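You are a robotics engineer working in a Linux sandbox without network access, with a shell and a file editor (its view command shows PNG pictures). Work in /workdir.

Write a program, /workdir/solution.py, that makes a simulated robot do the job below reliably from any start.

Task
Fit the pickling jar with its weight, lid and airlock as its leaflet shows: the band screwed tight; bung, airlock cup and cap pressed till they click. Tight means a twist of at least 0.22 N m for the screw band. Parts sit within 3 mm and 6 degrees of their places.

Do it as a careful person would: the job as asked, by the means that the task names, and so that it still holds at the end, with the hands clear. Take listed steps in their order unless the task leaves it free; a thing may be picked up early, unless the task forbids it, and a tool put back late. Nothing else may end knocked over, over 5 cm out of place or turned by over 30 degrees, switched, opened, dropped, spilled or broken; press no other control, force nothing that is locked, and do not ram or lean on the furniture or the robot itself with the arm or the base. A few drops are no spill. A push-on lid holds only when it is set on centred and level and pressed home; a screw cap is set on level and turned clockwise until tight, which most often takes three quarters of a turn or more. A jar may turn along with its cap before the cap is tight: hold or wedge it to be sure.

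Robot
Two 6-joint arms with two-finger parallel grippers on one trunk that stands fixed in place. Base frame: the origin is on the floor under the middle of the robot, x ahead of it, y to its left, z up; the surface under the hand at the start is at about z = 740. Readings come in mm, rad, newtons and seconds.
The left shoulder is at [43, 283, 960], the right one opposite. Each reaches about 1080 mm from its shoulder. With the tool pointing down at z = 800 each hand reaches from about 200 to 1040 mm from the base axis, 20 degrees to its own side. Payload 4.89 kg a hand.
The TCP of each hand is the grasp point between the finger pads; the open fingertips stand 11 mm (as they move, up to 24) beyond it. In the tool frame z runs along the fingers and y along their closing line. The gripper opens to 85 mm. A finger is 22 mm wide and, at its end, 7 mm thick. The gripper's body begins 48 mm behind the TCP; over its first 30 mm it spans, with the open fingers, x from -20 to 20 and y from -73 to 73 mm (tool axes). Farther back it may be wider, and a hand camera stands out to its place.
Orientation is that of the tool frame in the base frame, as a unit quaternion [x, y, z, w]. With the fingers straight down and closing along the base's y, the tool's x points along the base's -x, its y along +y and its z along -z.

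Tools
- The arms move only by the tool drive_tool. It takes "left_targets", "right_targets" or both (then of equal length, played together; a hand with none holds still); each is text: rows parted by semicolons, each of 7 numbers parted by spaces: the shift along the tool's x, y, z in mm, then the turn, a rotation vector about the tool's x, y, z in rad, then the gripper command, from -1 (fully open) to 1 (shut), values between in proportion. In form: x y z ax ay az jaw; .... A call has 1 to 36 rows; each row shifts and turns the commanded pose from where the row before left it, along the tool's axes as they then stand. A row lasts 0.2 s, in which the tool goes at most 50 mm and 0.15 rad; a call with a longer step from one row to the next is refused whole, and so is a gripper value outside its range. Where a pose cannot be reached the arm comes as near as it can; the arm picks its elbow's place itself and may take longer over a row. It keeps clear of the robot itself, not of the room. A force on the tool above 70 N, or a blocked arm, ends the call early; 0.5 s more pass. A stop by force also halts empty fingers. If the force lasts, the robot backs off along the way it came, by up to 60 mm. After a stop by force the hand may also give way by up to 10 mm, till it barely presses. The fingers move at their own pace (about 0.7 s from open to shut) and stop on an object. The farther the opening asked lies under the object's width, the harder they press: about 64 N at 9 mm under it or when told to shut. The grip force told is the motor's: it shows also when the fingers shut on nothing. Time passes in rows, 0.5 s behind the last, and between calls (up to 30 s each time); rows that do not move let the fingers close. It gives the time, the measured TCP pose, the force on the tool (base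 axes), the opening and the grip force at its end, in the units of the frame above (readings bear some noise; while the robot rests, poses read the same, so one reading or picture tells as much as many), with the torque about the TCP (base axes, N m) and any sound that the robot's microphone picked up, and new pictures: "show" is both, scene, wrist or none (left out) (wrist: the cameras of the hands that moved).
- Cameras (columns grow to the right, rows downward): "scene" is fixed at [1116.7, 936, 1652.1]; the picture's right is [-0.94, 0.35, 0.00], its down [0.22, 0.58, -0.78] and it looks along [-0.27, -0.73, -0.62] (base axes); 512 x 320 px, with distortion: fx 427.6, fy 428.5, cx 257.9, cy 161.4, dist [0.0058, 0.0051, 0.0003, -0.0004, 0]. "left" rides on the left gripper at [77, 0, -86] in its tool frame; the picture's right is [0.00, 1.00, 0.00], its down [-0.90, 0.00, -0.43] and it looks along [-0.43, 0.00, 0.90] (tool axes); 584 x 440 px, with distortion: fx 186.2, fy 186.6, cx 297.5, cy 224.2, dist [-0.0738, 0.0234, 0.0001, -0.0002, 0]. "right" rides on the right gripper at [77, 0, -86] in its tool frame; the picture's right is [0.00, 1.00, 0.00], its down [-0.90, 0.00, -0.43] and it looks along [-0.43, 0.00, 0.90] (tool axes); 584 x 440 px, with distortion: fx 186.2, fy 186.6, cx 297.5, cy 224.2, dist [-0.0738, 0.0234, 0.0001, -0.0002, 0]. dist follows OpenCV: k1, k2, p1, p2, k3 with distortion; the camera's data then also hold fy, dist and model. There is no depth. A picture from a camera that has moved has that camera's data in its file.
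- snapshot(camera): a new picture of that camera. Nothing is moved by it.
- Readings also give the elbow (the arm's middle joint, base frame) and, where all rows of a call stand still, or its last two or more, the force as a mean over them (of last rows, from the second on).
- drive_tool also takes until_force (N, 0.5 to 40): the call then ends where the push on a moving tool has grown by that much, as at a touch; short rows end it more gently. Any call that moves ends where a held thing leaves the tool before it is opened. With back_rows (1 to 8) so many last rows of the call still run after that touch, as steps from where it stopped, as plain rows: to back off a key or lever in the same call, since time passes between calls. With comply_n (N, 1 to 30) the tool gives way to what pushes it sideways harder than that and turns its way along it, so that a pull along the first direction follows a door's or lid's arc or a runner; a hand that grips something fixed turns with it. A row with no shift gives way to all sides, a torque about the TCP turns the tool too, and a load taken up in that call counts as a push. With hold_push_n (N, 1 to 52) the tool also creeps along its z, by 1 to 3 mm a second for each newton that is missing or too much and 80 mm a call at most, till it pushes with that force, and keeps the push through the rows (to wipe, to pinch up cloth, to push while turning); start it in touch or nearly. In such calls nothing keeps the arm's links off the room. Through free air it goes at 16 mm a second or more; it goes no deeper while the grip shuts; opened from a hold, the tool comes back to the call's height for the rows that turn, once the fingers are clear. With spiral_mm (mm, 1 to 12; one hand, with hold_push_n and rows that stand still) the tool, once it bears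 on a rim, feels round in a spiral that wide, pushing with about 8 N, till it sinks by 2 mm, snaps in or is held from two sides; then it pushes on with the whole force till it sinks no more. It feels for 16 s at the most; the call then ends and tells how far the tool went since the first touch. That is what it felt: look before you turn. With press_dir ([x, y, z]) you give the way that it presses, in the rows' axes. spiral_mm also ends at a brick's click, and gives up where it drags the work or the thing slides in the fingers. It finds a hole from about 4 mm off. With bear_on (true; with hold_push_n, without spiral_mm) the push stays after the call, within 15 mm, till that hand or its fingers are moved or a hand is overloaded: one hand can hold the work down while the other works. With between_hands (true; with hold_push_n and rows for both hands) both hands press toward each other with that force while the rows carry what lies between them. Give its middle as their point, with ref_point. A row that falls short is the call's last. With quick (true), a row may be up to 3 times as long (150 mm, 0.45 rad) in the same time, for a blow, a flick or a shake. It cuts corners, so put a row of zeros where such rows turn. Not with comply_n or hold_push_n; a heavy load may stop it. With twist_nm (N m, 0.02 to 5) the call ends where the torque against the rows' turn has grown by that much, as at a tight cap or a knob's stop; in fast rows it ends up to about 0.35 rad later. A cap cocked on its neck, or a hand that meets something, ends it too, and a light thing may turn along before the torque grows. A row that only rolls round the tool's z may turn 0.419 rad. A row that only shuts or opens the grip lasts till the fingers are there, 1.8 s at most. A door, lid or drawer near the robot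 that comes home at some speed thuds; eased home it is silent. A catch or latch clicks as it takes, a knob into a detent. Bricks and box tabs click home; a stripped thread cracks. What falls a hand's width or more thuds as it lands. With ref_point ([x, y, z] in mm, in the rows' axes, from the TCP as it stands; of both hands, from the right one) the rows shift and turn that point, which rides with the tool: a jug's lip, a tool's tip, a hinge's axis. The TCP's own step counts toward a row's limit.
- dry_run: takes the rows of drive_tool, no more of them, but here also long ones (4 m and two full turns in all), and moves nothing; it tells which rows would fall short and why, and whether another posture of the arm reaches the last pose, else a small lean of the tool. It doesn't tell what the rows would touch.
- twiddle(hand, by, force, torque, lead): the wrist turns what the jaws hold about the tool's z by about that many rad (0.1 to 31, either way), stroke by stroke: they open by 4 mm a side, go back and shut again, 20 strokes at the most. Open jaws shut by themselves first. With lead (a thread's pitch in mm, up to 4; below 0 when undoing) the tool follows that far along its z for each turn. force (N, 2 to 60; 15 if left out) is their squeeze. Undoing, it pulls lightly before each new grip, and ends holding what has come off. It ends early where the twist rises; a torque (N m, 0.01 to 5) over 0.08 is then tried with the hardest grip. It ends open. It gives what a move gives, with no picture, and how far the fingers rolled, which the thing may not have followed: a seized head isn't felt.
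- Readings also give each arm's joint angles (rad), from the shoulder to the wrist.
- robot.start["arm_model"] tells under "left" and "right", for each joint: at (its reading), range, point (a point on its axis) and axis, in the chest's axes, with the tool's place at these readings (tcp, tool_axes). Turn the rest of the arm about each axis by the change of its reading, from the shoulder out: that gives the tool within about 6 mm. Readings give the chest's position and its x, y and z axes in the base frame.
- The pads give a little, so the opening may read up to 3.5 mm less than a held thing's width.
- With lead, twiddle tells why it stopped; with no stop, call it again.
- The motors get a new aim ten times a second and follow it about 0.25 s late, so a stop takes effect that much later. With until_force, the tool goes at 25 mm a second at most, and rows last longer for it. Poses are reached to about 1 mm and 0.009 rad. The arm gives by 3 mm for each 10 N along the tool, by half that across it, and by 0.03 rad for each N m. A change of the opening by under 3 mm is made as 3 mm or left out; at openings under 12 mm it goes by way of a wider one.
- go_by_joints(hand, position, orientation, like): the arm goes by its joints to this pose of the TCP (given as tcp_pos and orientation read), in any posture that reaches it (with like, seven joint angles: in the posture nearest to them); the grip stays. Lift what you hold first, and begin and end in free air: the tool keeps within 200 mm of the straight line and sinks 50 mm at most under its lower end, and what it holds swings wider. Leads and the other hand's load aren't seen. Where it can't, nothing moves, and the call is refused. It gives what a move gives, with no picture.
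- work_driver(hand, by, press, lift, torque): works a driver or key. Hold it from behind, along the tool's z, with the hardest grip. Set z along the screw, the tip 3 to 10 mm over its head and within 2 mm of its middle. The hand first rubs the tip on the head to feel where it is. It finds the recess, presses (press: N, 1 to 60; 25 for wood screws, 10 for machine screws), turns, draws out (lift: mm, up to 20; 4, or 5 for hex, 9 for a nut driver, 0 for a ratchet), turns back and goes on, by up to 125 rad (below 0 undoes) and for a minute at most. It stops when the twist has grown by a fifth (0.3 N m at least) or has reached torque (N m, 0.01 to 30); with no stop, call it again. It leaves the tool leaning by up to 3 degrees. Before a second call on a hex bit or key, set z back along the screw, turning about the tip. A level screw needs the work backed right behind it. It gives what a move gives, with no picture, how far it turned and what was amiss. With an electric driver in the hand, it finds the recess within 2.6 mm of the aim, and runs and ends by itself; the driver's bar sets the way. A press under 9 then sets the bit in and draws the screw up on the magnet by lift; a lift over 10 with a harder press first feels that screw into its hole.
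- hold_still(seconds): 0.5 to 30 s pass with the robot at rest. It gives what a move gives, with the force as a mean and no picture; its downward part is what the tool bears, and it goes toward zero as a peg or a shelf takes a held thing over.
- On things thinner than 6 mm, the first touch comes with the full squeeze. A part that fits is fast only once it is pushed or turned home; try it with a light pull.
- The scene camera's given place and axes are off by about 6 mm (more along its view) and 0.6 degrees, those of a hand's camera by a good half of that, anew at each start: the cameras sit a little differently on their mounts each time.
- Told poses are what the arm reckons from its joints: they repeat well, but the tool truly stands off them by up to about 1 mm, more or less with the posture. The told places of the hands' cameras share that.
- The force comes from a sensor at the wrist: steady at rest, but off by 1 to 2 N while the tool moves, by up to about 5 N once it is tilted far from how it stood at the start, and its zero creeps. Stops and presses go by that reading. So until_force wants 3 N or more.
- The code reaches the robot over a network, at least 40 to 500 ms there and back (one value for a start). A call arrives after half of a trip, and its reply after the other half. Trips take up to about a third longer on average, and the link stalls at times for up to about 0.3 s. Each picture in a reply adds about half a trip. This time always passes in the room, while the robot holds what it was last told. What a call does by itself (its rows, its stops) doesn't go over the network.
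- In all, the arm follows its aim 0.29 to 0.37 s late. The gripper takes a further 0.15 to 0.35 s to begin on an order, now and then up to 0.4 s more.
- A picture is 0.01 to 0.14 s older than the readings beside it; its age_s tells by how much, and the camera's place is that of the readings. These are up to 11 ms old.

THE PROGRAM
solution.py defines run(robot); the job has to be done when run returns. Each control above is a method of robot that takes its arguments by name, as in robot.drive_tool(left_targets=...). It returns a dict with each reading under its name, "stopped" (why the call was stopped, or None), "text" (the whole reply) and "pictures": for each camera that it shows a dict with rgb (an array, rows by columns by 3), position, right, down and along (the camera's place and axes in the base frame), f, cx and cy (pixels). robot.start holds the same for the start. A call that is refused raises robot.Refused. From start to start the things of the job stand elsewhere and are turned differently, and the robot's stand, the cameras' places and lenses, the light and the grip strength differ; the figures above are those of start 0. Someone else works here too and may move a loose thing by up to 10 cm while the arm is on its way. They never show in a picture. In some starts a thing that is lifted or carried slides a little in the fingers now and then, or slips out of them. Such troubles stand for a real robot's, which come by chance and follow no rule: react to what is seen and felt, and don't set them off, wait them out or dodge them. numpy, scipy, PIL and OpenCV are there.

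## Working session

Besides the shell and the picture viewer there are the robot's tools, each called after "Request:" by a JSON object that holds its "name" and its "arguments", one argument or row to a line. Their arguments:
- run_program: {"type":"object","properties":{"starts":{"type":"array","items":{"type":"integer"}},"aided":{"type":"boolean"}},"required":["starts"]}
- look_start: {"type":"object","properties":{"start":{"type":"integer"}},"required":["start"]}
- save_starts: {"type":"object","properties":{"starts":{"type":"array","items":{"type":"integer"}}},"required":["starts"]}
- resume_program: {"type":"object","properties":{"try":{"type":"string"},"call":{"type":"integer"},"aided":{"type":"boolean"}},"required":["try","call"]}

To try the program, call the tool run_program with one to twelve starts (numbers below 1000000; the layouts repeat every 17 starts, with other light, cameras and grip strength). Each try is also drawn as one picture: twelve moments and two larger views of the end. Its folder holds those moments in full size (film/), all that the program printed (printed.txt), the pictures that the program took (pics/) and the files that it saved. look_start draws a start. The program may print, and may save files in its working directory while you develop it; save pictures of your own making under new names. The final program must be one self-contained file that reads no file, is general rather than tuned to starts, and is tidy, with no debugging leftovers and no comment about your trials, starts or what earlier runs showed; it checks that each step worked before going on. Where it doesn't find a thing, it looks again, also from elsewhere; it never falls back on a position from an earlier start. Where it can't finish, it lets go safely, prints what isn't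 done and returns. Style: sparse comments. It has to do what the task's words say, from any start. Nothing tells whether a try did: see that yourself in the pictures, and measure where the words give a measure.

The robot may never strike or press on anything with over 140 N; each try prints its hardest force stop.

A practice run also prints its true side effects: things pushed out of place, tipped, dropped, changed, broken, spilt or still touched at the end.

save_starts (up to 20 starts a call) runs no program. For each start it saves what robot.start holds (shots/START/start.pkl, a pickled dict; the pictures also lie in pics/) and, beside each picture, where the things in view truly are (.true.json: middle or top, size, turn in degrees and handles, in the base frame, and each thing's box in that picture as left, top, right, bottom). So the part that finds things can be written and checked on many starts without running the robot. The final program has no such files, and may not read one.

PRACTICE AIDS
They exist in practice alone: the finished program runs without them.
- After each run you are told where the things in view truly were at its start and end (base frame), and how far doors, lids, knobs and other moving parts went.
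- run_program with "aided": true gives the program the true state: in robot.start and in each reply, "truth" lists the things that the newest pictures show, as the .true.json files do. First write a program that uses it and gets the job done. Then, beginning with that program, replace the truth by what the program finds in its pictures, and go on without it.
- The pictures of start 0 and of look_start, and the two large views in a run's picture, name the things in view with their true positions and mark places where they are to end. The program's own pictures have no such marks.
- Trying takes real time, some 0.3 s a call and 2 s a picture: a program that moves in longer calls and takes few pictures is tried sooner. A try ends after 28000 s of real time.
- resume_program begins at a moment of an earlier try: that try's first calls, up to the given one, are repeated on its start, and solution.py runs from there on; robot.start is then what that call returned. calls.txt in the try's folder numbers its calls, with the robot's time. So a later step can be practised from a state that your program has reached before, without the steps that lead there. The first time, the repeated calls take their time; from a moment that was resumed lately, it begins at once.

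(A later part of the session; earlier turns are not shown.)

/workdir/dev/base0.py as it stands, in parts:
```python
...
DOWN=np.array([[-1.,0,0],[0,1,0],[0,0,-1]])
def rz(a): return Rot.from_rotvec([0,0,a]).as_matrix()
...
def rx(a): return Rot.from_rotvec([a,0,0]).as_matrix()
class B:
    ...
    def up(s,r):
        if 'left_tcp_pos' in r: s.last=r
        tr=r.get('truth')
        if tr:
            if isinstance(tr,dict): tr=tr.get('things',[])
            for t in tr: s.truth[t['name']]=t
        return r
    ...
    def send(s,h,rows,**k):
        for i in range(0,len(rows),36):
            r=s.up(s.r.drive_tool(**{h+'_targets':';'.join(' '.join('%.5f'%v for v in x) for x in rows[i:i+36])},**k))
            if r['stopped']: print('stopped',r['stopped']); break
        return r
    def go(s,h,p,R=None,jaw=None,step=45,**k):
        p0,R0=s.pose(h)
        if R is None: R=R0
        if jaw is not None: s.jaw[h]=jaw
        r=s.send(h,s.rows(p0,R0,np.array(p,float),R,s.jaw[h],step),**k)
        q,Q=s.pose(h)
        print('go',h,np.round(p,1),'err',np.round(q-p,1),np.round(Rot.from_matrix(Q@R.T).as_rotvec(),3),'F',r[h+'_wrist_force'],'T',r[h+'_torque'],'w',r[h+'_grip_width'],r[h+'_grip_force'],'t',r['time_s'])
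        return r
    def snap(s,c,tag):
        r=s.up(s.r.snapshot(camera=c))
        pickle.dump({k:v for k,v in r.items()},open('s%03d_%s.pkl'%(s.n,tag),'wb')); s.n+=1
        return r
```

View /workdir/runs/004_start0/film.png

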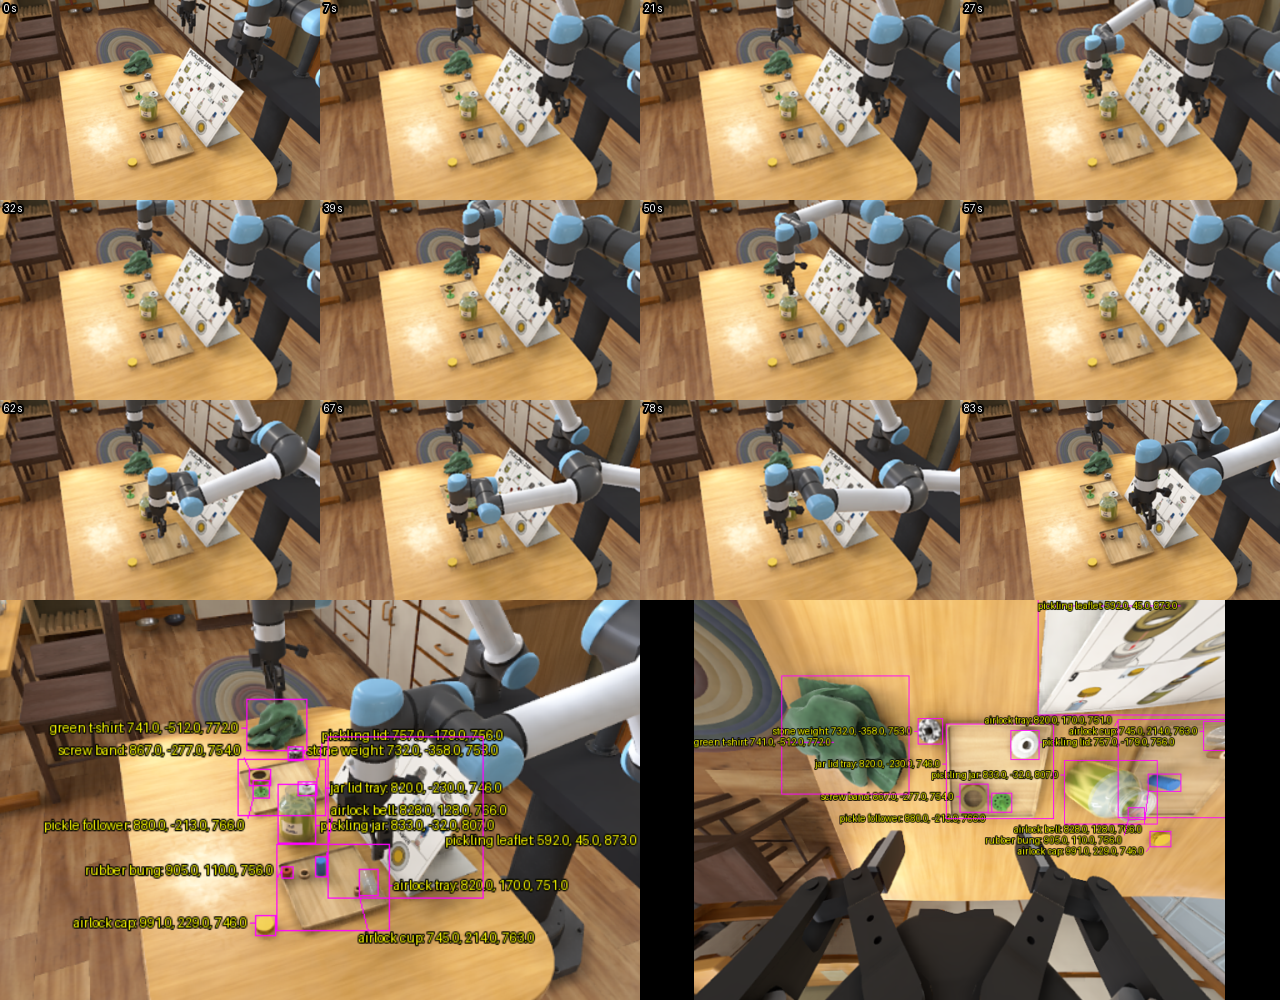

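```bash
cd /workdir; python3 - <<'E'
from PIL import Image
ims=[Image.open(f'runs/004_start0/pics/{n}_right.png').rotate(0) for n in ('007','010','012')]
for i,im in enumerate(ims): im.resize((1460,1100),Image.LANCZOS).save(f'v/l{i}.png')
E
```

```text
(no output)
```

View /workdir/v/l1.png

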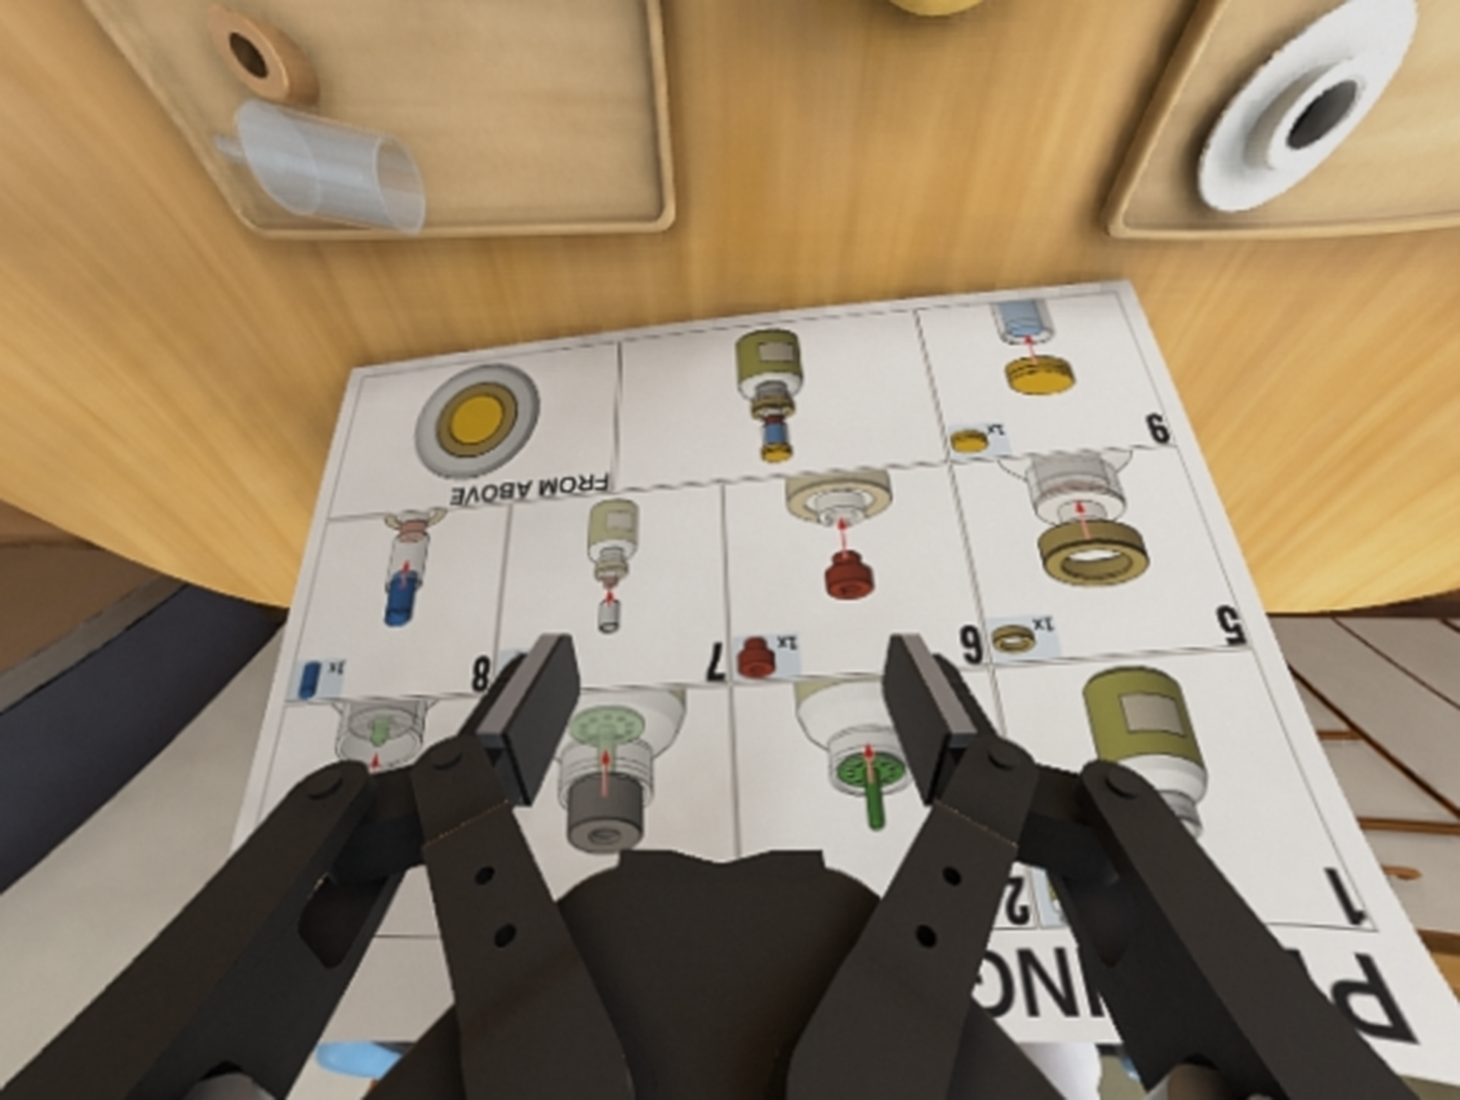

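```bash
cd /workdir; python3 - <<'E'
from PIL import Image
ims=[Image.open(f'runs/004_start0/pics/{n}_right.png').rotate(180) for n in ('007','012')]
M=Image.new('RGB',(1752,1320))
M=Image.new('RGB',(2336,880))
for i,im in enumerate(ims): M.paste(im.resize((1168,880),Image.LANCZOS),(1168*i,0))
M.save('v/l0.png')
import glob
fs=sorted(glob.glob('runs/004_start0/pics/0[2-8]*.png'))
for k in range(2):
  M=Image.new('RGB',(1800,1400))
  for j,f in enumerate(fs[k*10:k*10+10]):
    im=Image.open(f).crop((210,70,390,270)).resize((450,500),Image.LANCZOS)
    M.paste(im,(450*(j%4),466*(j//4)))
  M.save(f'v/p{k}.png')
E
```

```text
(no output)
```

View /workdir/v/l0.png

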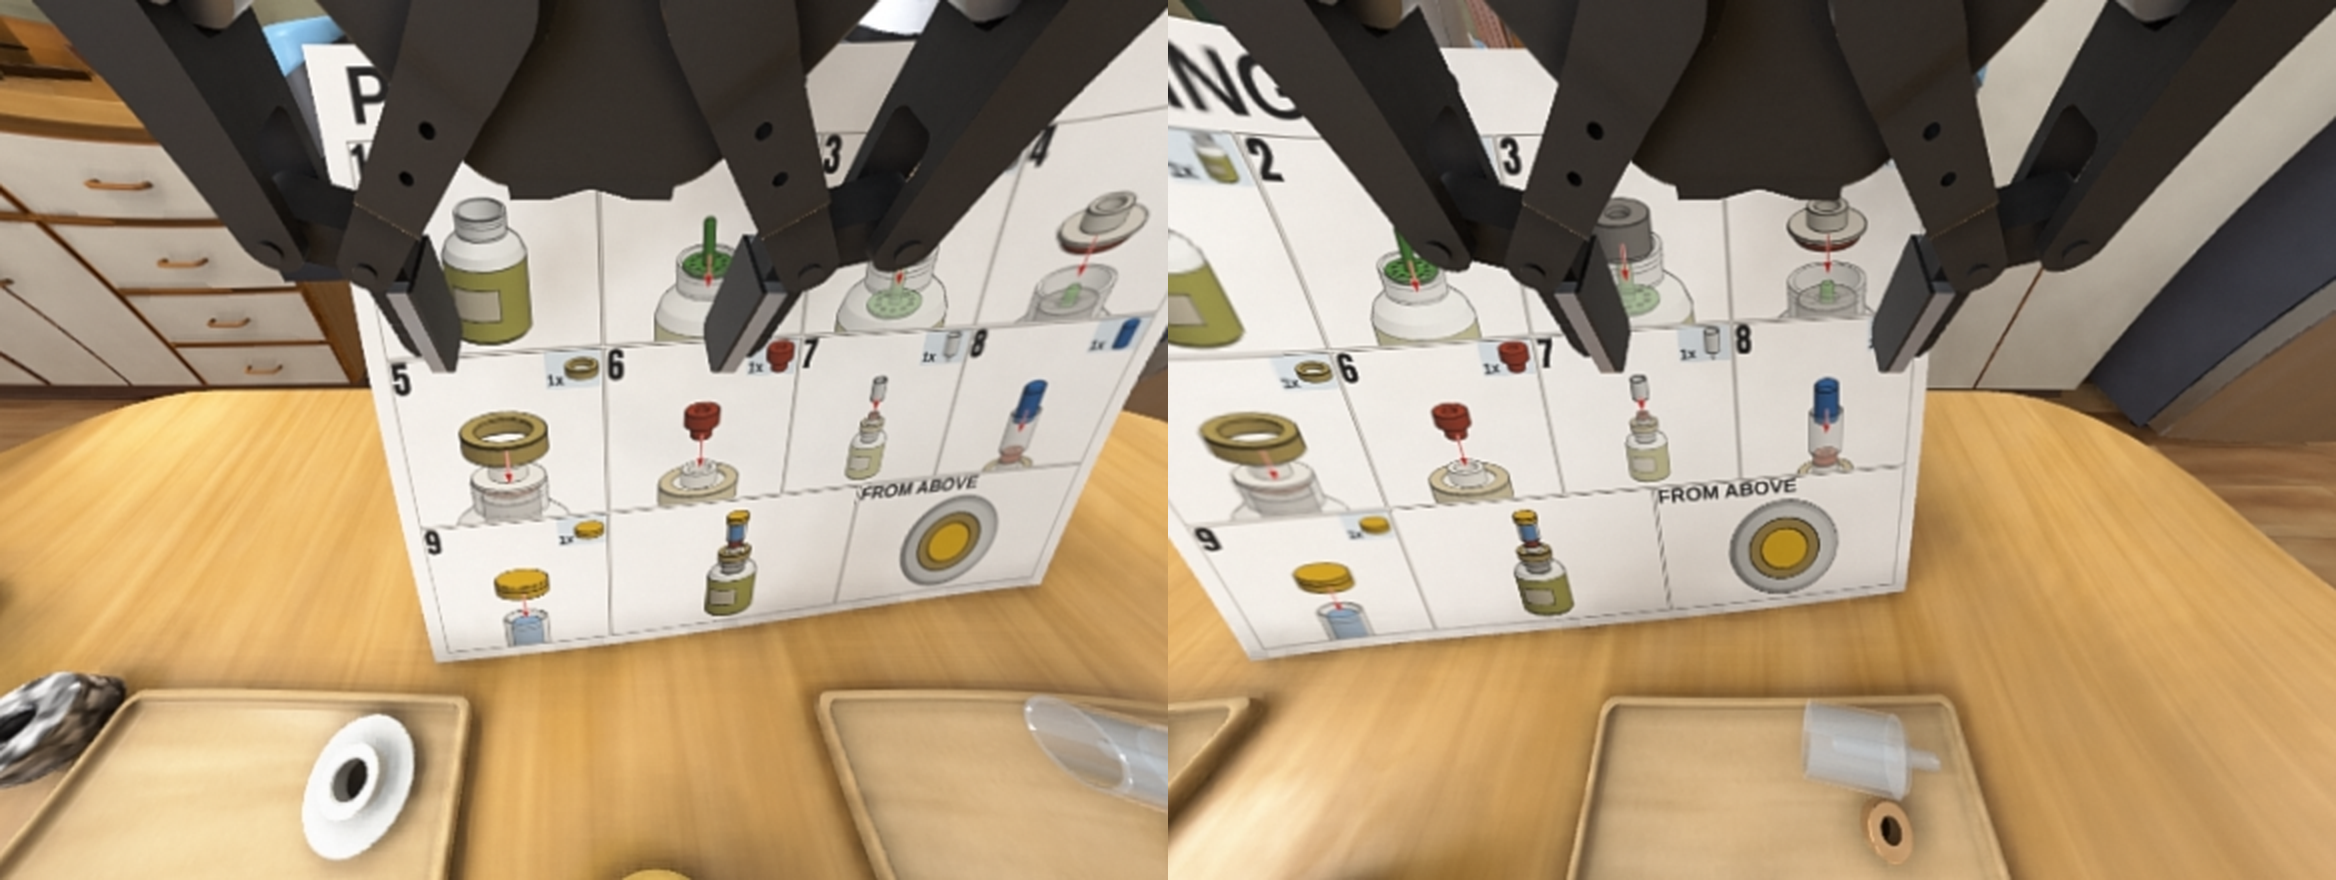

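View /workdir/v/p0.png

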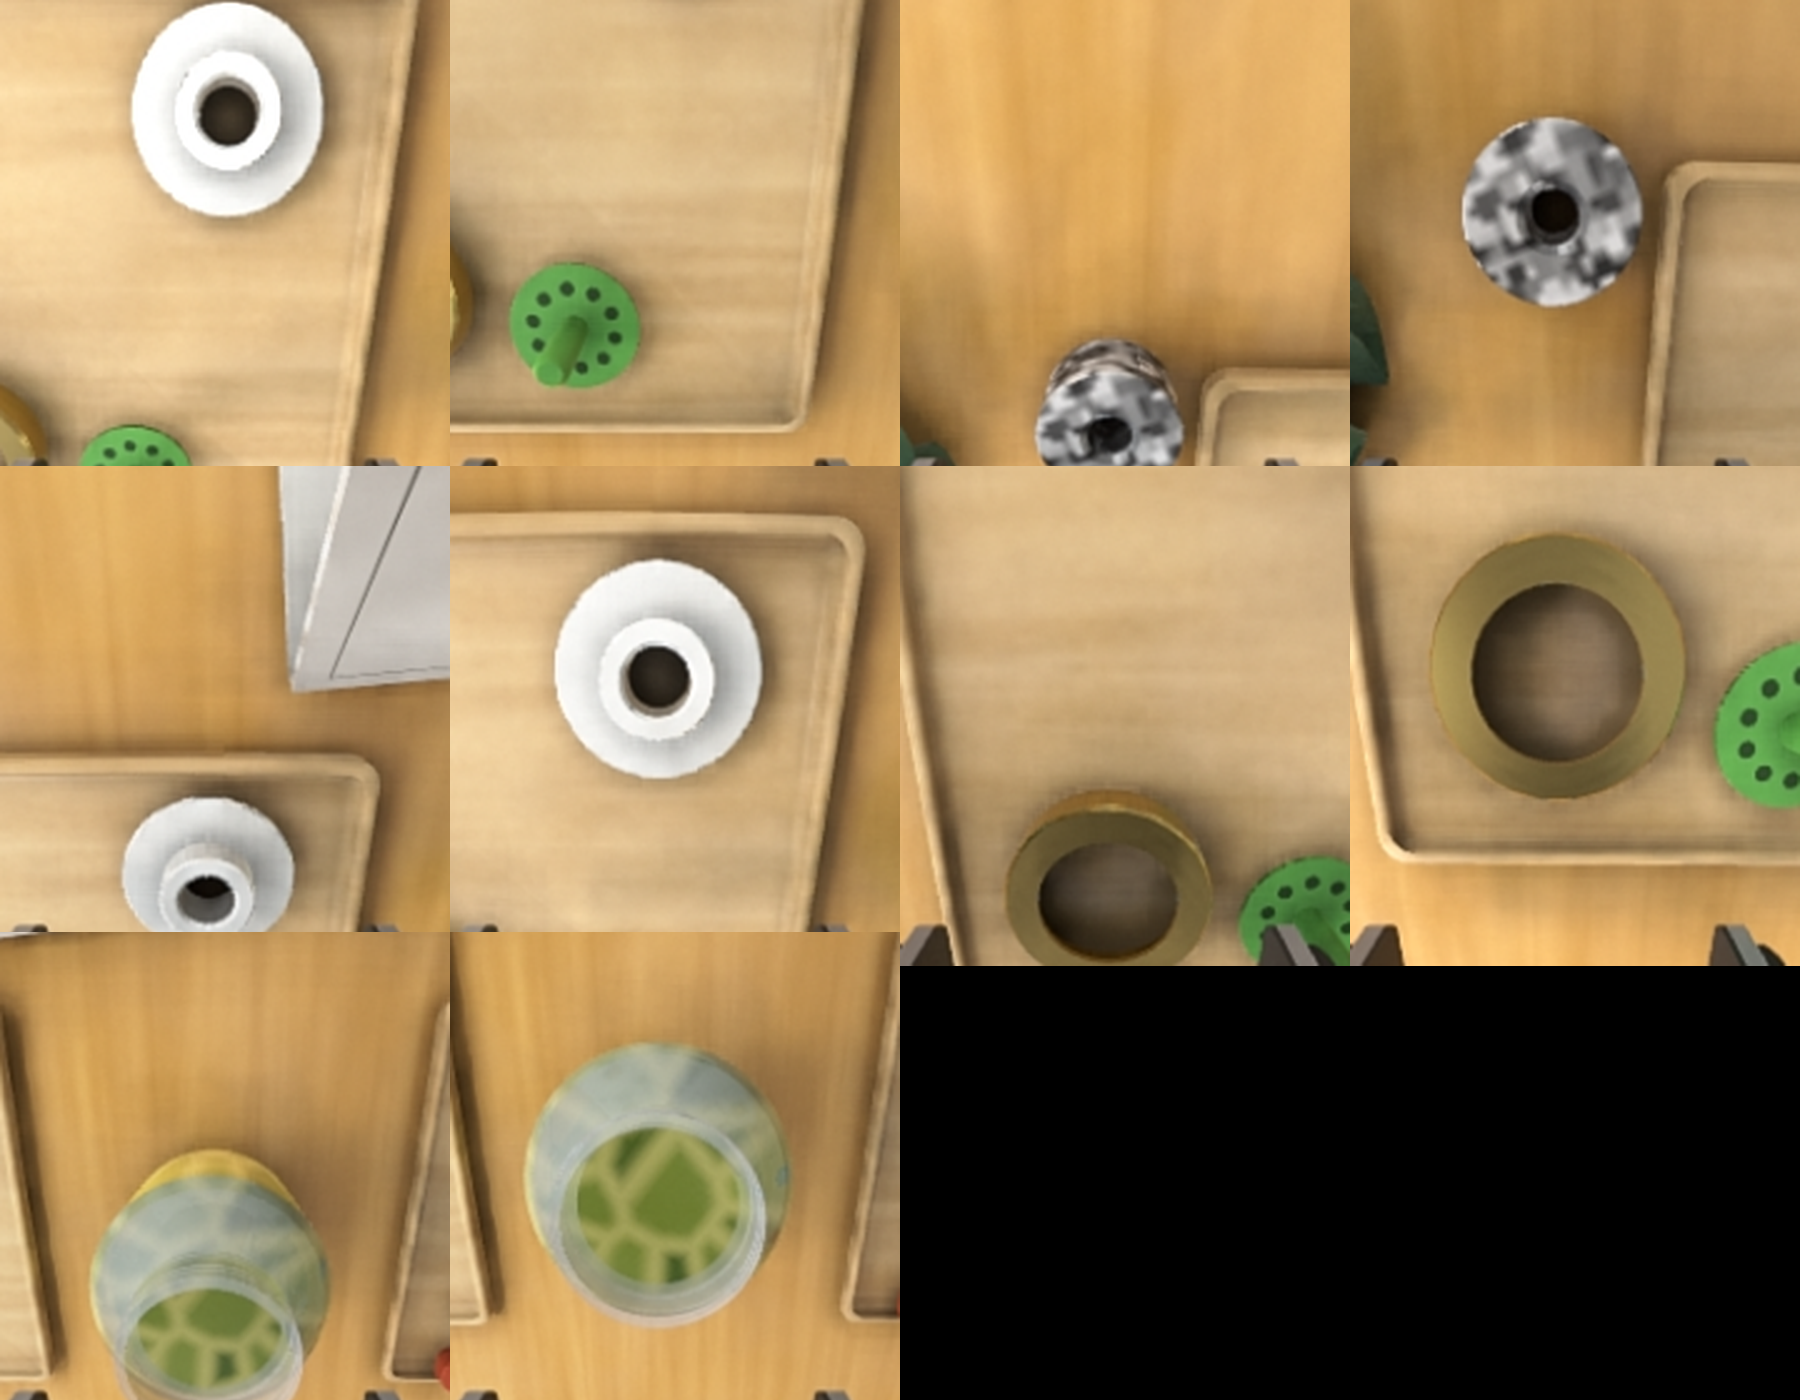

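View /workdir/v/p1.png

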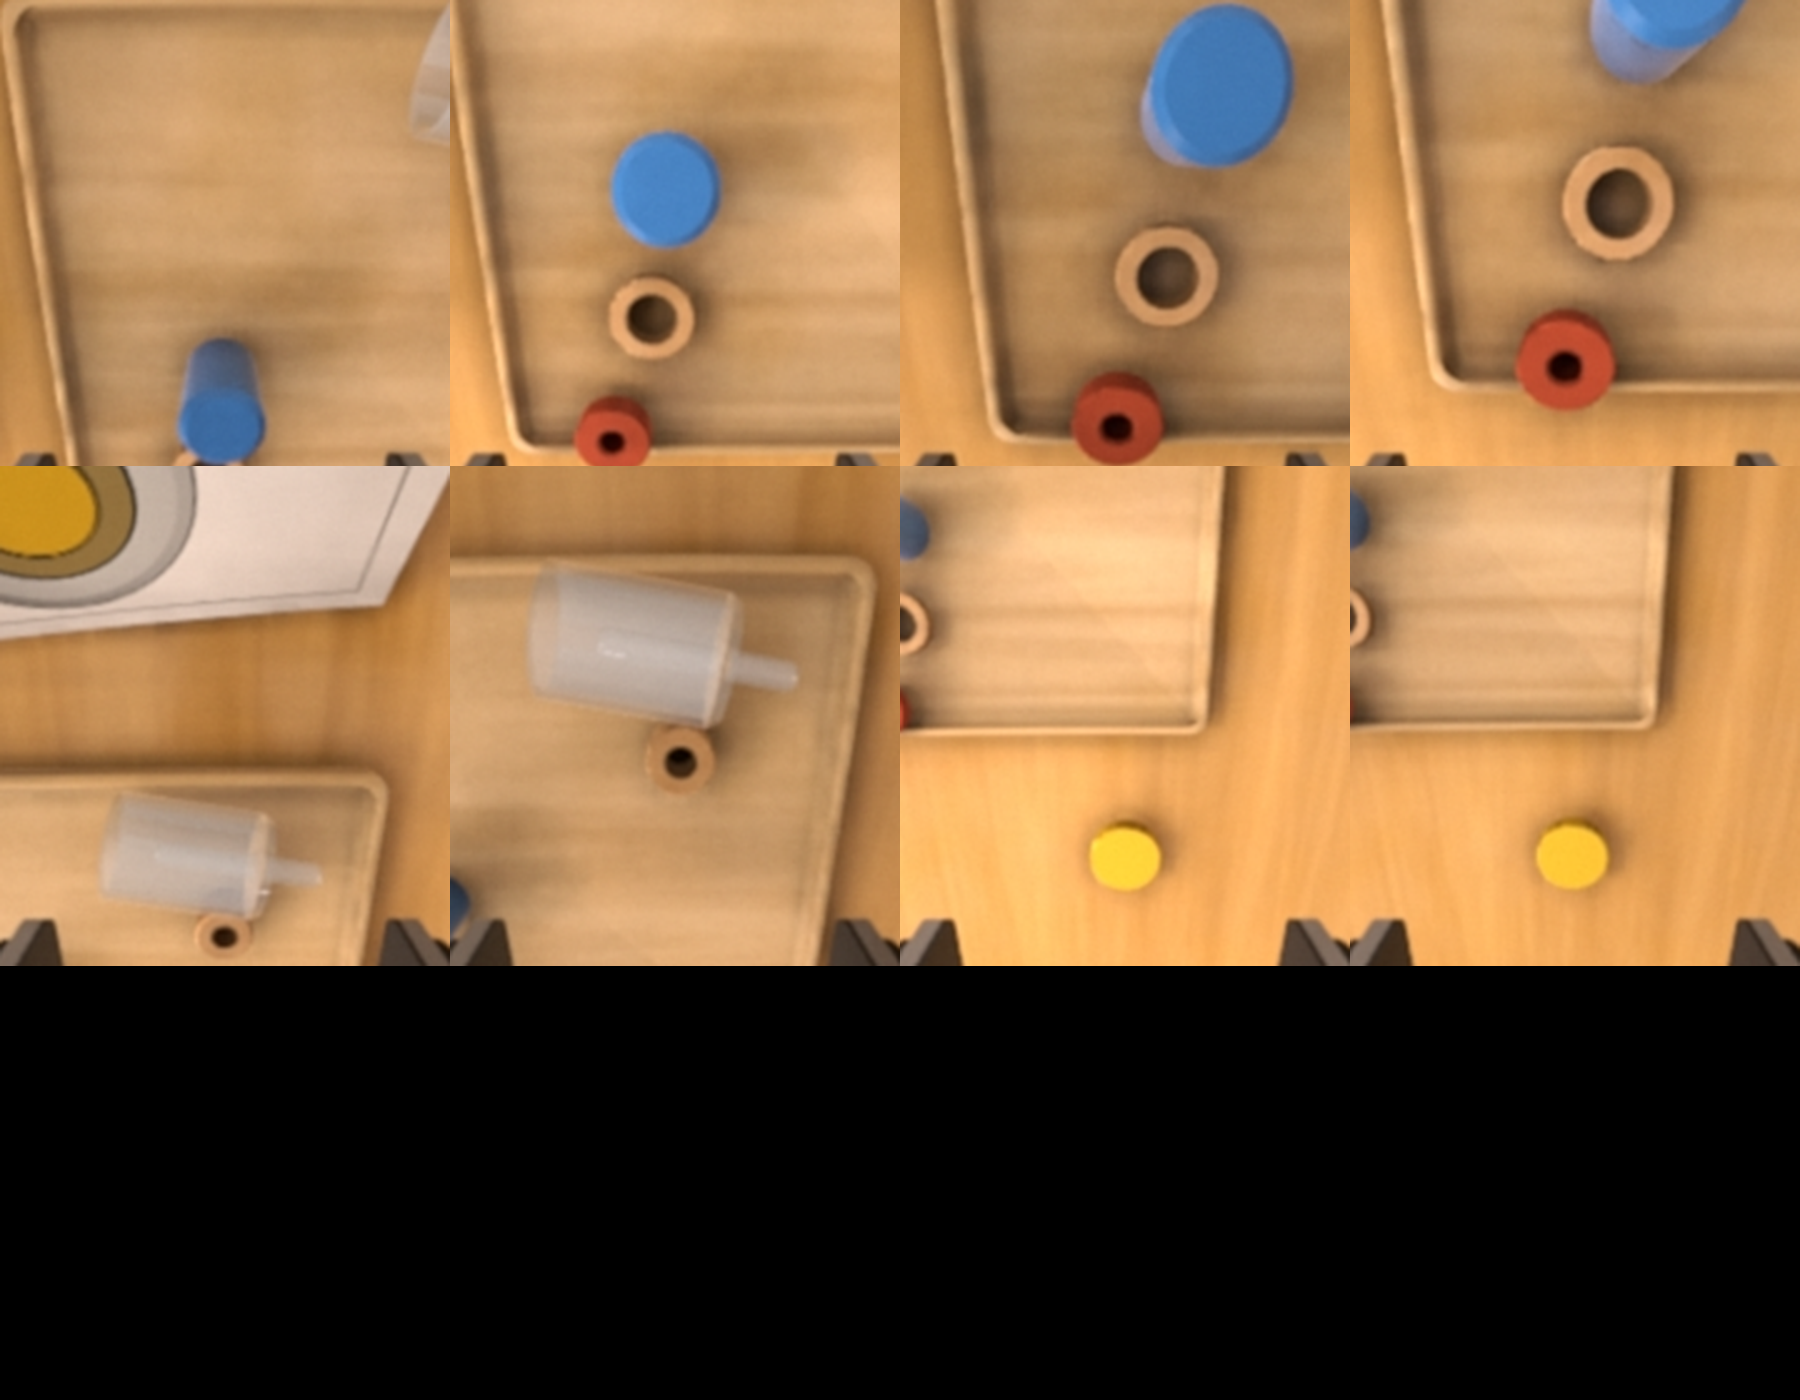

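```bash
cd /workdir && cat dev/base0.py > solution.py; cat >> solution.py <<'E'
def run(robot):
    b=B(robot)
    T=b.truth
    b.go('left',[760,300,1000],DOWN)
    b.go('right',[760,-300,1000],DOWN)
    def show(r,h='right'): print(r['time_s'],r[h+'_tcp_pos'],r[h+'_orientation'],r[h+'_joint angles'],r[h+'_grip_width'],r[h+'_grip_force'],r[h+'_wrist_force'],r['stopped'])
    for rows in ([[0,0,0,0,0,0,-1]],[[0,0,0,0,0,0,-1]]*3,[[0.3,0,0,0,0,0,-1]],[[0.3,0,0,0,0,0,-1]],[[0.3,0,0,0,0,0,-1]],[[0.3,0,0,0,0,0,-1]],[[0.3,0,0,0,0,0,-1]],[[0,0.3,0,0,0,0,-1]],[[0,0.3,0,0,0,0,-1]],[[0,0.3,0,0,0,0,-1]],[[0,0.3,0,0,0,0,-1]],[[0,-1.2,0,0,0,0,-1]],[[-1.5,0,0,0,0,0,-1]],
        [[0,0,0.3,0,0,0,-1]],[[0,0,0.3,0,0,0,-1]],[[0,0,0.3,0,0,0,-1]],[[0,0,-0.9,0,0,0,-1]],[[30,30,0,0,0,0,-1]],[[0,0,0,0,0,0,-1]],[[-30,-30,0,0,0,0,-1]],[[0,0,0,0,0,0,-1]],[[0,0,0,0.003,0,0,-1]],[[0,0,0,0.003,0,0,-1]],[[0,0,0,-0.006,0,0,-1]],[[0,0,30,0,0,0,-1]],[[0,0,-30,0,0,0,-1]]):
        r=b.send('right',rows); print(rows[0],end=' '); show(r)
    r=b.up(robot.hold_still(seconds=1)); show(r); print(r.keys())
    print(robot.dry_run(right_targets='0 0 -500 0 0 0 -1'))
    b.go('right',[760,-60,900],DOWN)
    b.go('left',[760,200,1000],DOWN)
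    R=rx(-1.2)@DOWN@rz(np.pi/2)
    R=rx(-1.15)@rz(-np.pi/2)@DOWN
    r=b.go('left',[760,80,900],R); print(r['text'])
    b.snap('left','hand')
    for j in (0.5,0,-0.5,0.8,1):
        b.jaw['right']=j
        r=b.send('right',[[0,0,0,0,0,0,j]]); show(r)
        b.snap('right','jaw')
    b.snap('left','hand')
    b.go('right',[760,-60,900],DOWN@rz(-np.pi/2))
    b.snap('left','hand')
    for j in (0.5,0,-1):
        b.jaw['right']=j
        r=b.send('right',[[0,0,0,0,0,0,j]]); show(r)
        b.snap('left','hand')
E
```

```text
(no output)
```

Request:
{"name": "run_program", "arguments": {
  "starts": [6],
  "aided": true
}}

```text
start 6: the program ran to its end; ended at 54 s after 53 calls; force stops 0; side effects: none; picture: runs/005_start6/film.png
truly, at the start (base frame, mm): pickling jar middle [651.0, -41.0, 807.0], turned 64.0 degrees; pickle follower middle [789.0, -157.0, 766.0], turned 9.0 degrees; stone weight middle [693.0, -246.0, 759.0], turned 90.0 degrees; pickling lid middle [673.0, -183.0, 756.0], turned 90.0 degrees; airlock bell middle [674.0, 152.0, 766.0], turned -53.0 degrees; screw band middle [767.0, -277.0, 754.0], turned 0.0 degrees; rubber bung middle [735.0, 160.0, 756.0], turned -15.0 degrees; airlock cup middle [628.0, 234.0, 779.0], turned 48.0 degrees; airlock cap middle [796.0, 204.0, 752.0], turned 17.0 degrees; pickling leaflet middle [464.0, -67.0, 873.0], turned 90.0 degrees; jar lid tray middle [720.0, -230.0, 746.0], turned 90.0 degrees; airlock tray middle [723.0, 169.0, 751.0], turned 94.0 degrees
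truly, at the end (base frame, mm): pickling jar middle [651.0, -41.0, 807.0], turned 64.0 degrees; pickle follower middle [789.0, -157.0, 766.0], turned 9.0 degrees; stone weight middle [693.0, -246.0, 759.0], turned 90.0 degrees; pickling lid middle [673.0, -183.0, 756.0], turned 90.0 degrees; airlock bell middle [674.0, 152.0, 766.0], turned -53.0 degrees; screw band middle [767.0, -277.0, 754.0], turned 0.0 degrees; rubber bung middle [735.0, 160.0, 756.0], turned -15.0 degrees; airlock cup middle [628.0, 234.0, 779.0], turned 48.0 degrees; airlock cap middle [796.0, 204.0, 752.0], turned 17.0 degrees; airlock tray middle [723.0, 169.0, 751.0], turned 94.0 degrees; jar lid tray middle [720.0, -230.0, 746.0], turned 90.0 degrees; pickling leaflet middle [464.0, -67.0, 873.0], turned 90.0 degrees
re': [464.0, -67.0, 873.0], 'size': [420.0, 193.0, 265.0], 'yaw': 90.0, 'tilt': 0, 'foot_top_z': [740.0, 1005.0]}], 'pictures': {}}
go right [760 -60 900] err [ 0.1  0.  -1.3] [-0.002  0.002  0.   ] F [-0.3, -0.5, -0.1] T [0.08, -0.05, 0.02] w 85.2 0.0 t 32.5
go left [ 760  200 1000] err [-0.2 -0.4 -0.1] [0.002 0.    0.   ] F [0.2, 0.2, -0.4] T [-0.06, 0.02, -0.03] w 85.2 0.0 t 33.8
go left [760  80 900] err [ 0.6 -0.4  0.3] [-0.001 -0.002  0.003] F [-0.1, -3.6, 2.3] T [0.48, -0.06, -0.05] w 85.2 0.0 t 37.4
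time_s: 37.4
left_tcp_pos: [760.6, 79.6, 900.3]
left_orientation: [0.593, 0.594, -0.384, 0.386]
left_wrist_force: [-0.1, -3.6, 2.3]
left_torque: [0.48, -0.06, -0.05]
left_grip_width: 85.2
left_grip_force: 0.0
left_joint angles: [-0.021, 0.787, 0.0, 1.497, 2.246, 0.421, -1.616]
left_elbow: [361.1, 419.0, 1260.0]
right_tcp_pos: [760.2, -60.1, 898.9]
right_orientation: [0.0, 1.0, 0.001, -0.001]
right_wrist_force: [0.1, -0.3, 0.0]
right_torque: [0.03, 0.0, 0.0]
right_grip_width: 85.2
right_grip_force: 0.0
right_joint angles: [0.304, 0.791, 0.0, 1.086, 1.876, 1.569, 0.304]
right_elbow: [346.0, -322.8, 1259.0]
left joints allow a turn about the tool's z of: [1.396, -4.712]
chest position: [0.1, -0.0, 960.2]
chest axes: [[1.0, 0.0, -0.0001], [0.0, 1.0, 0.0], [0.0001, 0.0, 1.0]]
39.4 [760.2, -60.4, 898.8] [0.0, 1.0, -0.002, 0.001] [0.304, 0.791, 0.0, 1.087, 1.878, 1.574, 0.305] 20.8 0.0 [0.0, -0.1, -0.3] None
40.9 [760.2, -60.5, 898.8] [0.0, 1.0, -0.002, 0.001] [0.304, 0.791, 0.0, 1.087, 1.878, 1.574, 0.305] 42.8 0.1 [-0.1, -0.1, -0.1] None
42.5 [760.2, -60.5, 898.8] [0.0, 1.0, -0.002, 0.001] [0.304, 0.791, 0.0, 1.087, 1.878, 1.574, 0.305] 64.0 0.1 [-0.4, -0.2, -0.5] None
44.3 [760.2, -60.5, 898.8] [0.0, 1.0, -0.002, 0.001] [0.304, 0.791, 0.0, 1.087, 1.878, 1.574, 0.305] 7.6 0.0 [-0.4, -0.5, 0.0] None
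45.8 [760.2, -60.5, 898.8] [0.0, 1.0, -0.002, 0.001] [0.304, 0.791, 0.0, 1.087, 1.878, 1.574, 0.305] 0.0 40.9 [-0.3, -0.1, -0.5] None
go right [760 -60 900] err [ 0.6 -0.4  0.5] [ 0.001 -0.001  0.001] F [-0.4, -0.1, 0.1] T [0.01, -0.08, -0.01] w 0.0 40.9 t 49.1
50.6 [760.6, -60.4, 900.5] [0.708, -0.707, 0.0, -0.001] [0.304, 0.787, 0.0, 1.087, 1.878, 1.571, -1.271] 20.8 0.1 [-0.2, -0.3, 0.1] None
52.2 [760.6, -60.4, 900.5] [0.708, -0.707, 0.0, -0.001] [0.304, 0.787, 0.0, 1.087, 1.878, 1.571, -1.269] 42.8 0.1 [-0.3, -0.5, 0.0] None
54.0 [760.6, -60.4, 900.5] [0.708, -0.707, 0.0, -0.001] [0.304, 0.787, 0.0, 1.087, 1.878, 1.571, -1.269] 85.2 0.1 [-0.3, 0.0, 0.1] None
```

```bash
cd /workdir/runs/005_start6; head -32 printed.txt | cut -c1-600; ls pics/*left.png; cd ../..; python3 - <<'E'
from PIL import Image
import glob
fs=sorted(glob.glob('runs/005_start6/pics/*left.png'))[1:]
M=Image.new('RGB',(1800,1200))
for j,f in enumerate(fs):
    im=Image.open(f).crop((180,60,420,300)).resize((600,600),Image.LANCZOS)
    M.paste(im,(600*(j%3),600*(j//3)))
M.save(f'v/p0.png')
E
```

```text
go left [ 760  300 1000] err [ 0.3  0.4 -0.5] [0.    0.004 0.   ] F [0.0, 0.3, -0.6] T [-0.06, -0.02, -0.01] w 85.2 0.1 t 1.9
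go right [ 760 -300 1000] err [-0.2 -0.5 -0.1] [0.002 0.002 0.   ] F [0.1, -0.3, -0.1] T [0.02, 0.01, 0.01] w 85.2 0.1 t 4.1
[0, 0, 0, 0, 0, 0, -1] 5.0 [759.7, -300.3, 1000.0] [0.0, 1.0, 0.001, 0.001] [-0.021, 0.527, 0.0, 1.262, 1.791, 1.569, -0.021] 85.2 0.0 [-0.4, -0.2, 0.0] None
[0, 0, 0, 0, 0, 0, -1] 6.4 [759.6, -300.3, 1000.0] [0.0, 1.0, 0.001, 0.001] [-0.021, 0.527, 0.0, 1.262, 1.791, 1.569, -0.021] 85.2 0.0 [-0.3, 0.0, -0.1] None
[0.3, 0, 0, 0, 0, 0, -1] 7.3 [759.6, -300.3, 1000.0] [0.0, 1.0, 0.001, 0.001] [-0.021, 0.527, 0.0, 1.262, 1.791, 1.569, -0.021] 85.2 0.0 [-0.3, -0.3, -0.1] None
[0.3, 0, 0, 0, 0, 0, -1] 8.2 [759.6, -300.3, 1000.0] [0.0, 1.0, 0.001, 0.001] [-0.021, 0.527, 0.0, 1.262, 1.791, 1.569, -0.021] 85.2 0.1 [-0.4, -0.4, -0.3] None
[0.3, 0, 0, 0, 0, 0, -1] 9.2 [758.3, -300.3, 1000.2] [0.0, 1.0, 0.001, 0.001] [-0.021, 0.524, 0.0, 1.267, 1.794, 1.569, -0.021] 85.2 0.0 [-0.3, -0.1, -0.2] None
[0.3, 0, 0, 0, 0, 0, -1] 10.1 [758.7, -300.4, 1000.0] [0.0, 1.0, 0.001, 0.001] [-0.021, 0.525, 0.0, 1.265, 1.792, 1.569, -0.021] 85.2 0.1 [-0.3, -0.3, -0.3] None
[0.3, 0, 0, 0, 0, 0, -1] 11.1 [758.7, -300.4, 1000.0] [0.0, 1.0, 0.001, 0.001] [-0.021, 0.525, 0.0, 1.265, 1.792, 1.569, -0.021] 85.2 0.2 [-0.5, -0.1, -0.4] None
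[0, 0.3, 0, 0, 0, 0, -1] 12.0 [758.7, -300.4, 1000.0] [0.0, 1.0, 0.001, 0.001] [-0.021, 0.525, 0.0, 1.265, 1.792, 1.569, -0.021] 85.2 0.1 [-0.2, -0.3, -0.2] None
[0, 0.3, 0, 0, 0, 0, -1] 12.9 [757.9, -299.6, 1000.0] [0.0, 1.0, 0.001, 0.001] [-0.019, 0.524, 0.0, 1.269, 1.794, 1.569, -0.019] 85.2 0.1 [-0.1, -0.1, -0.4] None
[0, 0.3, 0, 0, 0, 0, -1] 13.9 [757.9, -299.7, 1000.0] [0.0, 1.0, 0.001, 0.001] [-0.019, 0.524, 0.0, 1.269, 1.794, 1.569, -0.019] 85.2 0.0 [-0.3, 0.0, -0.1] None
[0, 0.3, 0, 0, 0, 0, -1] 14.8 [757.9, -299.6, 1000.0] [0.0, 1.0, 0.001, 0.001] [-0.019, 0.524, 0.0, 1.269, 1.794, 1.569, -0.019] 85.2 0.1 [0.1, -0.1, -0.1] None
[0, -1.2, 0, 0, 0, 0, -1] 15.8 [758.7, -300.3, 1000.0] [0.0, 1.0, 0.001, 0.001] [-0.021, 0.525, 0.0, 1.265, 1.792, 1.569, -0.021] 85.2 0.1 [-0.4, 0.1, -0.1] None
[-1.5, 0, 0, 0, 0, 0, -1] 16.7 [759.9, -300.5, 1000.0] [0.0, 1.0, 0.001, 0.001] [-0.021, 0.529, 0.0, 1.262, 1.791, 1.569, -0.021] 85.2 0.1 [-0.3, 0.0, -0.2] None
[0, 0, 0.3, 0, 0, 0, -1] 17.6 [759.7, -300.5, 1000.2] [0.0, 1.0, 0.001, 0.001] [-0.021, 0.527, 0.0, 1.262, 1.791, 1.569, -0.021] 85.2 0.1 [-0.2, -0.1, -0.2] None
[0, 0, 0.3, 0, 0, 0, -1] 18.6 [759.7, -300.5, 1000.1] [0.0, 1.0, 0.001, 0.001] [-0.021, 0.527, 0.0, 1.262, 1.791, 1.569, -0.021] 85.2 0.0 [-0.7, -0.3, 0.0] None
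[0, 0, 0.3, 0, 0, 0, -1] 19.5 [759.6, -300.3, 999.3] [0.0, 1.0, 0.001, 0.001] [-0.021, 0.529, 0.0, 1.264, 1.794, 1.569, -0.021] 85.2 0.1 [-0.2, 0.0, 0.1] None
[0, 0, -0.9, 0, 0, 0, -1] 20.5 [759.6, -300.3, 1000.1] [0.0, 1.0, 0.001, 0.001] [-0.021, 0.527, 0.0, 1.262, 1.791, 1.569, -0.021] 85.2 0.1 [-0.3, -0.4, -0.1] None
[30, 30, 0, 0, 0, 0, -1] 21.4 [729.6, -269.8, 999.6] [0.0, 1.0, 0.0, 0.001] [0.024, 0.471, 0.0, 1.351, 1.824, 1.571, 0.024] 85.2 0.0 [-0.1, -0.5, -0.1] None
[0, 0, 0, 0, 0, 0, -1] 22.3 [729.5, -270.4, 1000.4] [0.0, 1.0, 0.001, 0.001] [0.023, 0.469, 0.0, 1.349, 1.82, 1.569, 0.024] 85.2 0.1 [0.2, -0.6, -0.2] None
[-30, -30, 0, 0, 0, 0, -1] 23.3 [759.7, -300.2, 1000.4] [0.0, 1.0, 0.001, 0.0] [-0.021, 0.529, 0.0, 1.26, 1.789, 1.569, -0.021] 85.2 0.0 [-0.4, -0.2, -0.1] None
[0, 0, 0, 0, 0, 0, -1] 24.2 [759.5, -300.3, 1000.3] [0.0, 1.0, 0.001, 0.001] [-0.021, 0.527, 0.0, 1.262, 1.791, 1.569, -0.021] 85.2 0.1 [0.0, -0.2, -0.1] None
[0, 0, 0, 0.003, 0, 0, -1] 25.2 [759.5, -300.3, 1000.3] [0.0, 1.0, 0.001, 0.001] [-0.021, 0.527, 0.0, 1.262, 1.791, 1.569, -0.021] 85.2 0.0 [0.0, -0.1, 0.0] None
[0, 0, 0, 0.003, 0, 0, -1] 26.1 [759.6, -300.3, 1000.3] [0.0, 1.0, -0.003, -0.003] [-0.019, 0.532, 0.0, 1.253, 1.78, 1.576, -0.019] 85.2 0.0 [-0.1, 0.1, 0.1] None
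[0, 0, 0, -0.006, 0, 0, -1] 27.1 [759.6, -300.3, 1000.3] [0.0, 1.0, -0.003, -0.003] [-0.019, 0.532, 0.0, 1.253, 1.78, 1.576, -0.019] 85.2 0.0 [-0.3, 0.0, 0.2] None
[0, 0, 30, 0, 0, 0, -1] 28.0 [759.2, -300.3, 970.2] [0.0, 1.0, 0.0, -0.002] [-0.021, 0.548, 0.0, 1.309, 1.854, 1.571, -0.021] 85.2 0.0 [0.1, -0.2, 0.3] None
[0, 0, -30, 0, 0, 0, -1] 28.9 [759.5, -300.5, 1000.4] [0.0, 1.0, 0.001, 0.0] [-0.021, 0.529, 0.0, 1.26, 1.787, 1.569, -0.021] 85.2 0.1 [-0.3, -0.5, -0.4] None
30.5 [759.5, -300.5, 1000.3] [0.0, 1.0, 0.001, -0.001] [-0.021, 0.529, 0.0, 1.26, 1.787, 1.569, -0.021] 85.2 0.1 [-0.5, -0.5, -0.4] None
dict_keys(['stopped', 'text', 'time_s', 'left_tcp_pos', 'left_orientation', 'left_wrist_force', 'left_mean force', 'left_torque', 'left_grip_width', 'left_grip_force', 'left_joint angles', 'left_elbow', 'right_tcp_pos', 'right_orientation', 'right_wrist_force', 'right_mean force', 'right_torque', 'right_grip_width', 'right_grip_force', 'right_joint angles', 'right_elbow', 'chest position', 'chest axes', 'truth', 'pictures'])
{'stopped': None, 'text': 'right hand would fall short: row 1 (row 1: joint 3 at its end (1 is at the shoulder); short by 222.0 mm and 0.0 rad; no clear posture reaches the last pose from here)', 'right hand would fall short': 'row 1 (row 1: joint 3 at its end (1 is at the shoulder); short by 222.0 mm and 0.0 rad; no clear posture reaches the last pose from here)', 'truth': [{'name': 'pickling jar', 'centre': [651.0, -41.0, 807.0], 'size': [90.0, 90.0, 135.0], 'yaw': 64.0, 'tilt': 0, 'foot_top_z': [740.0, 875.0]}, {'name': 'pickle follower', 'centre': [789.0, -157.0, 766.0], 'size': [44.0, 44.
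go right [760 -60 900] err [ 0.1  0.  -1.3] [-0.002  0.002  0.   ] F [-0.3, -0.5, -0.1] T [0.08, -0.05, 0.02] w 85.2 0.0 t 32.5
pics/000_left.png
pics/040_left.png
pics/053_left.png
pics/055_left.png
pics/057_left.png
pics/060_left.png
pics/062_left.png
```

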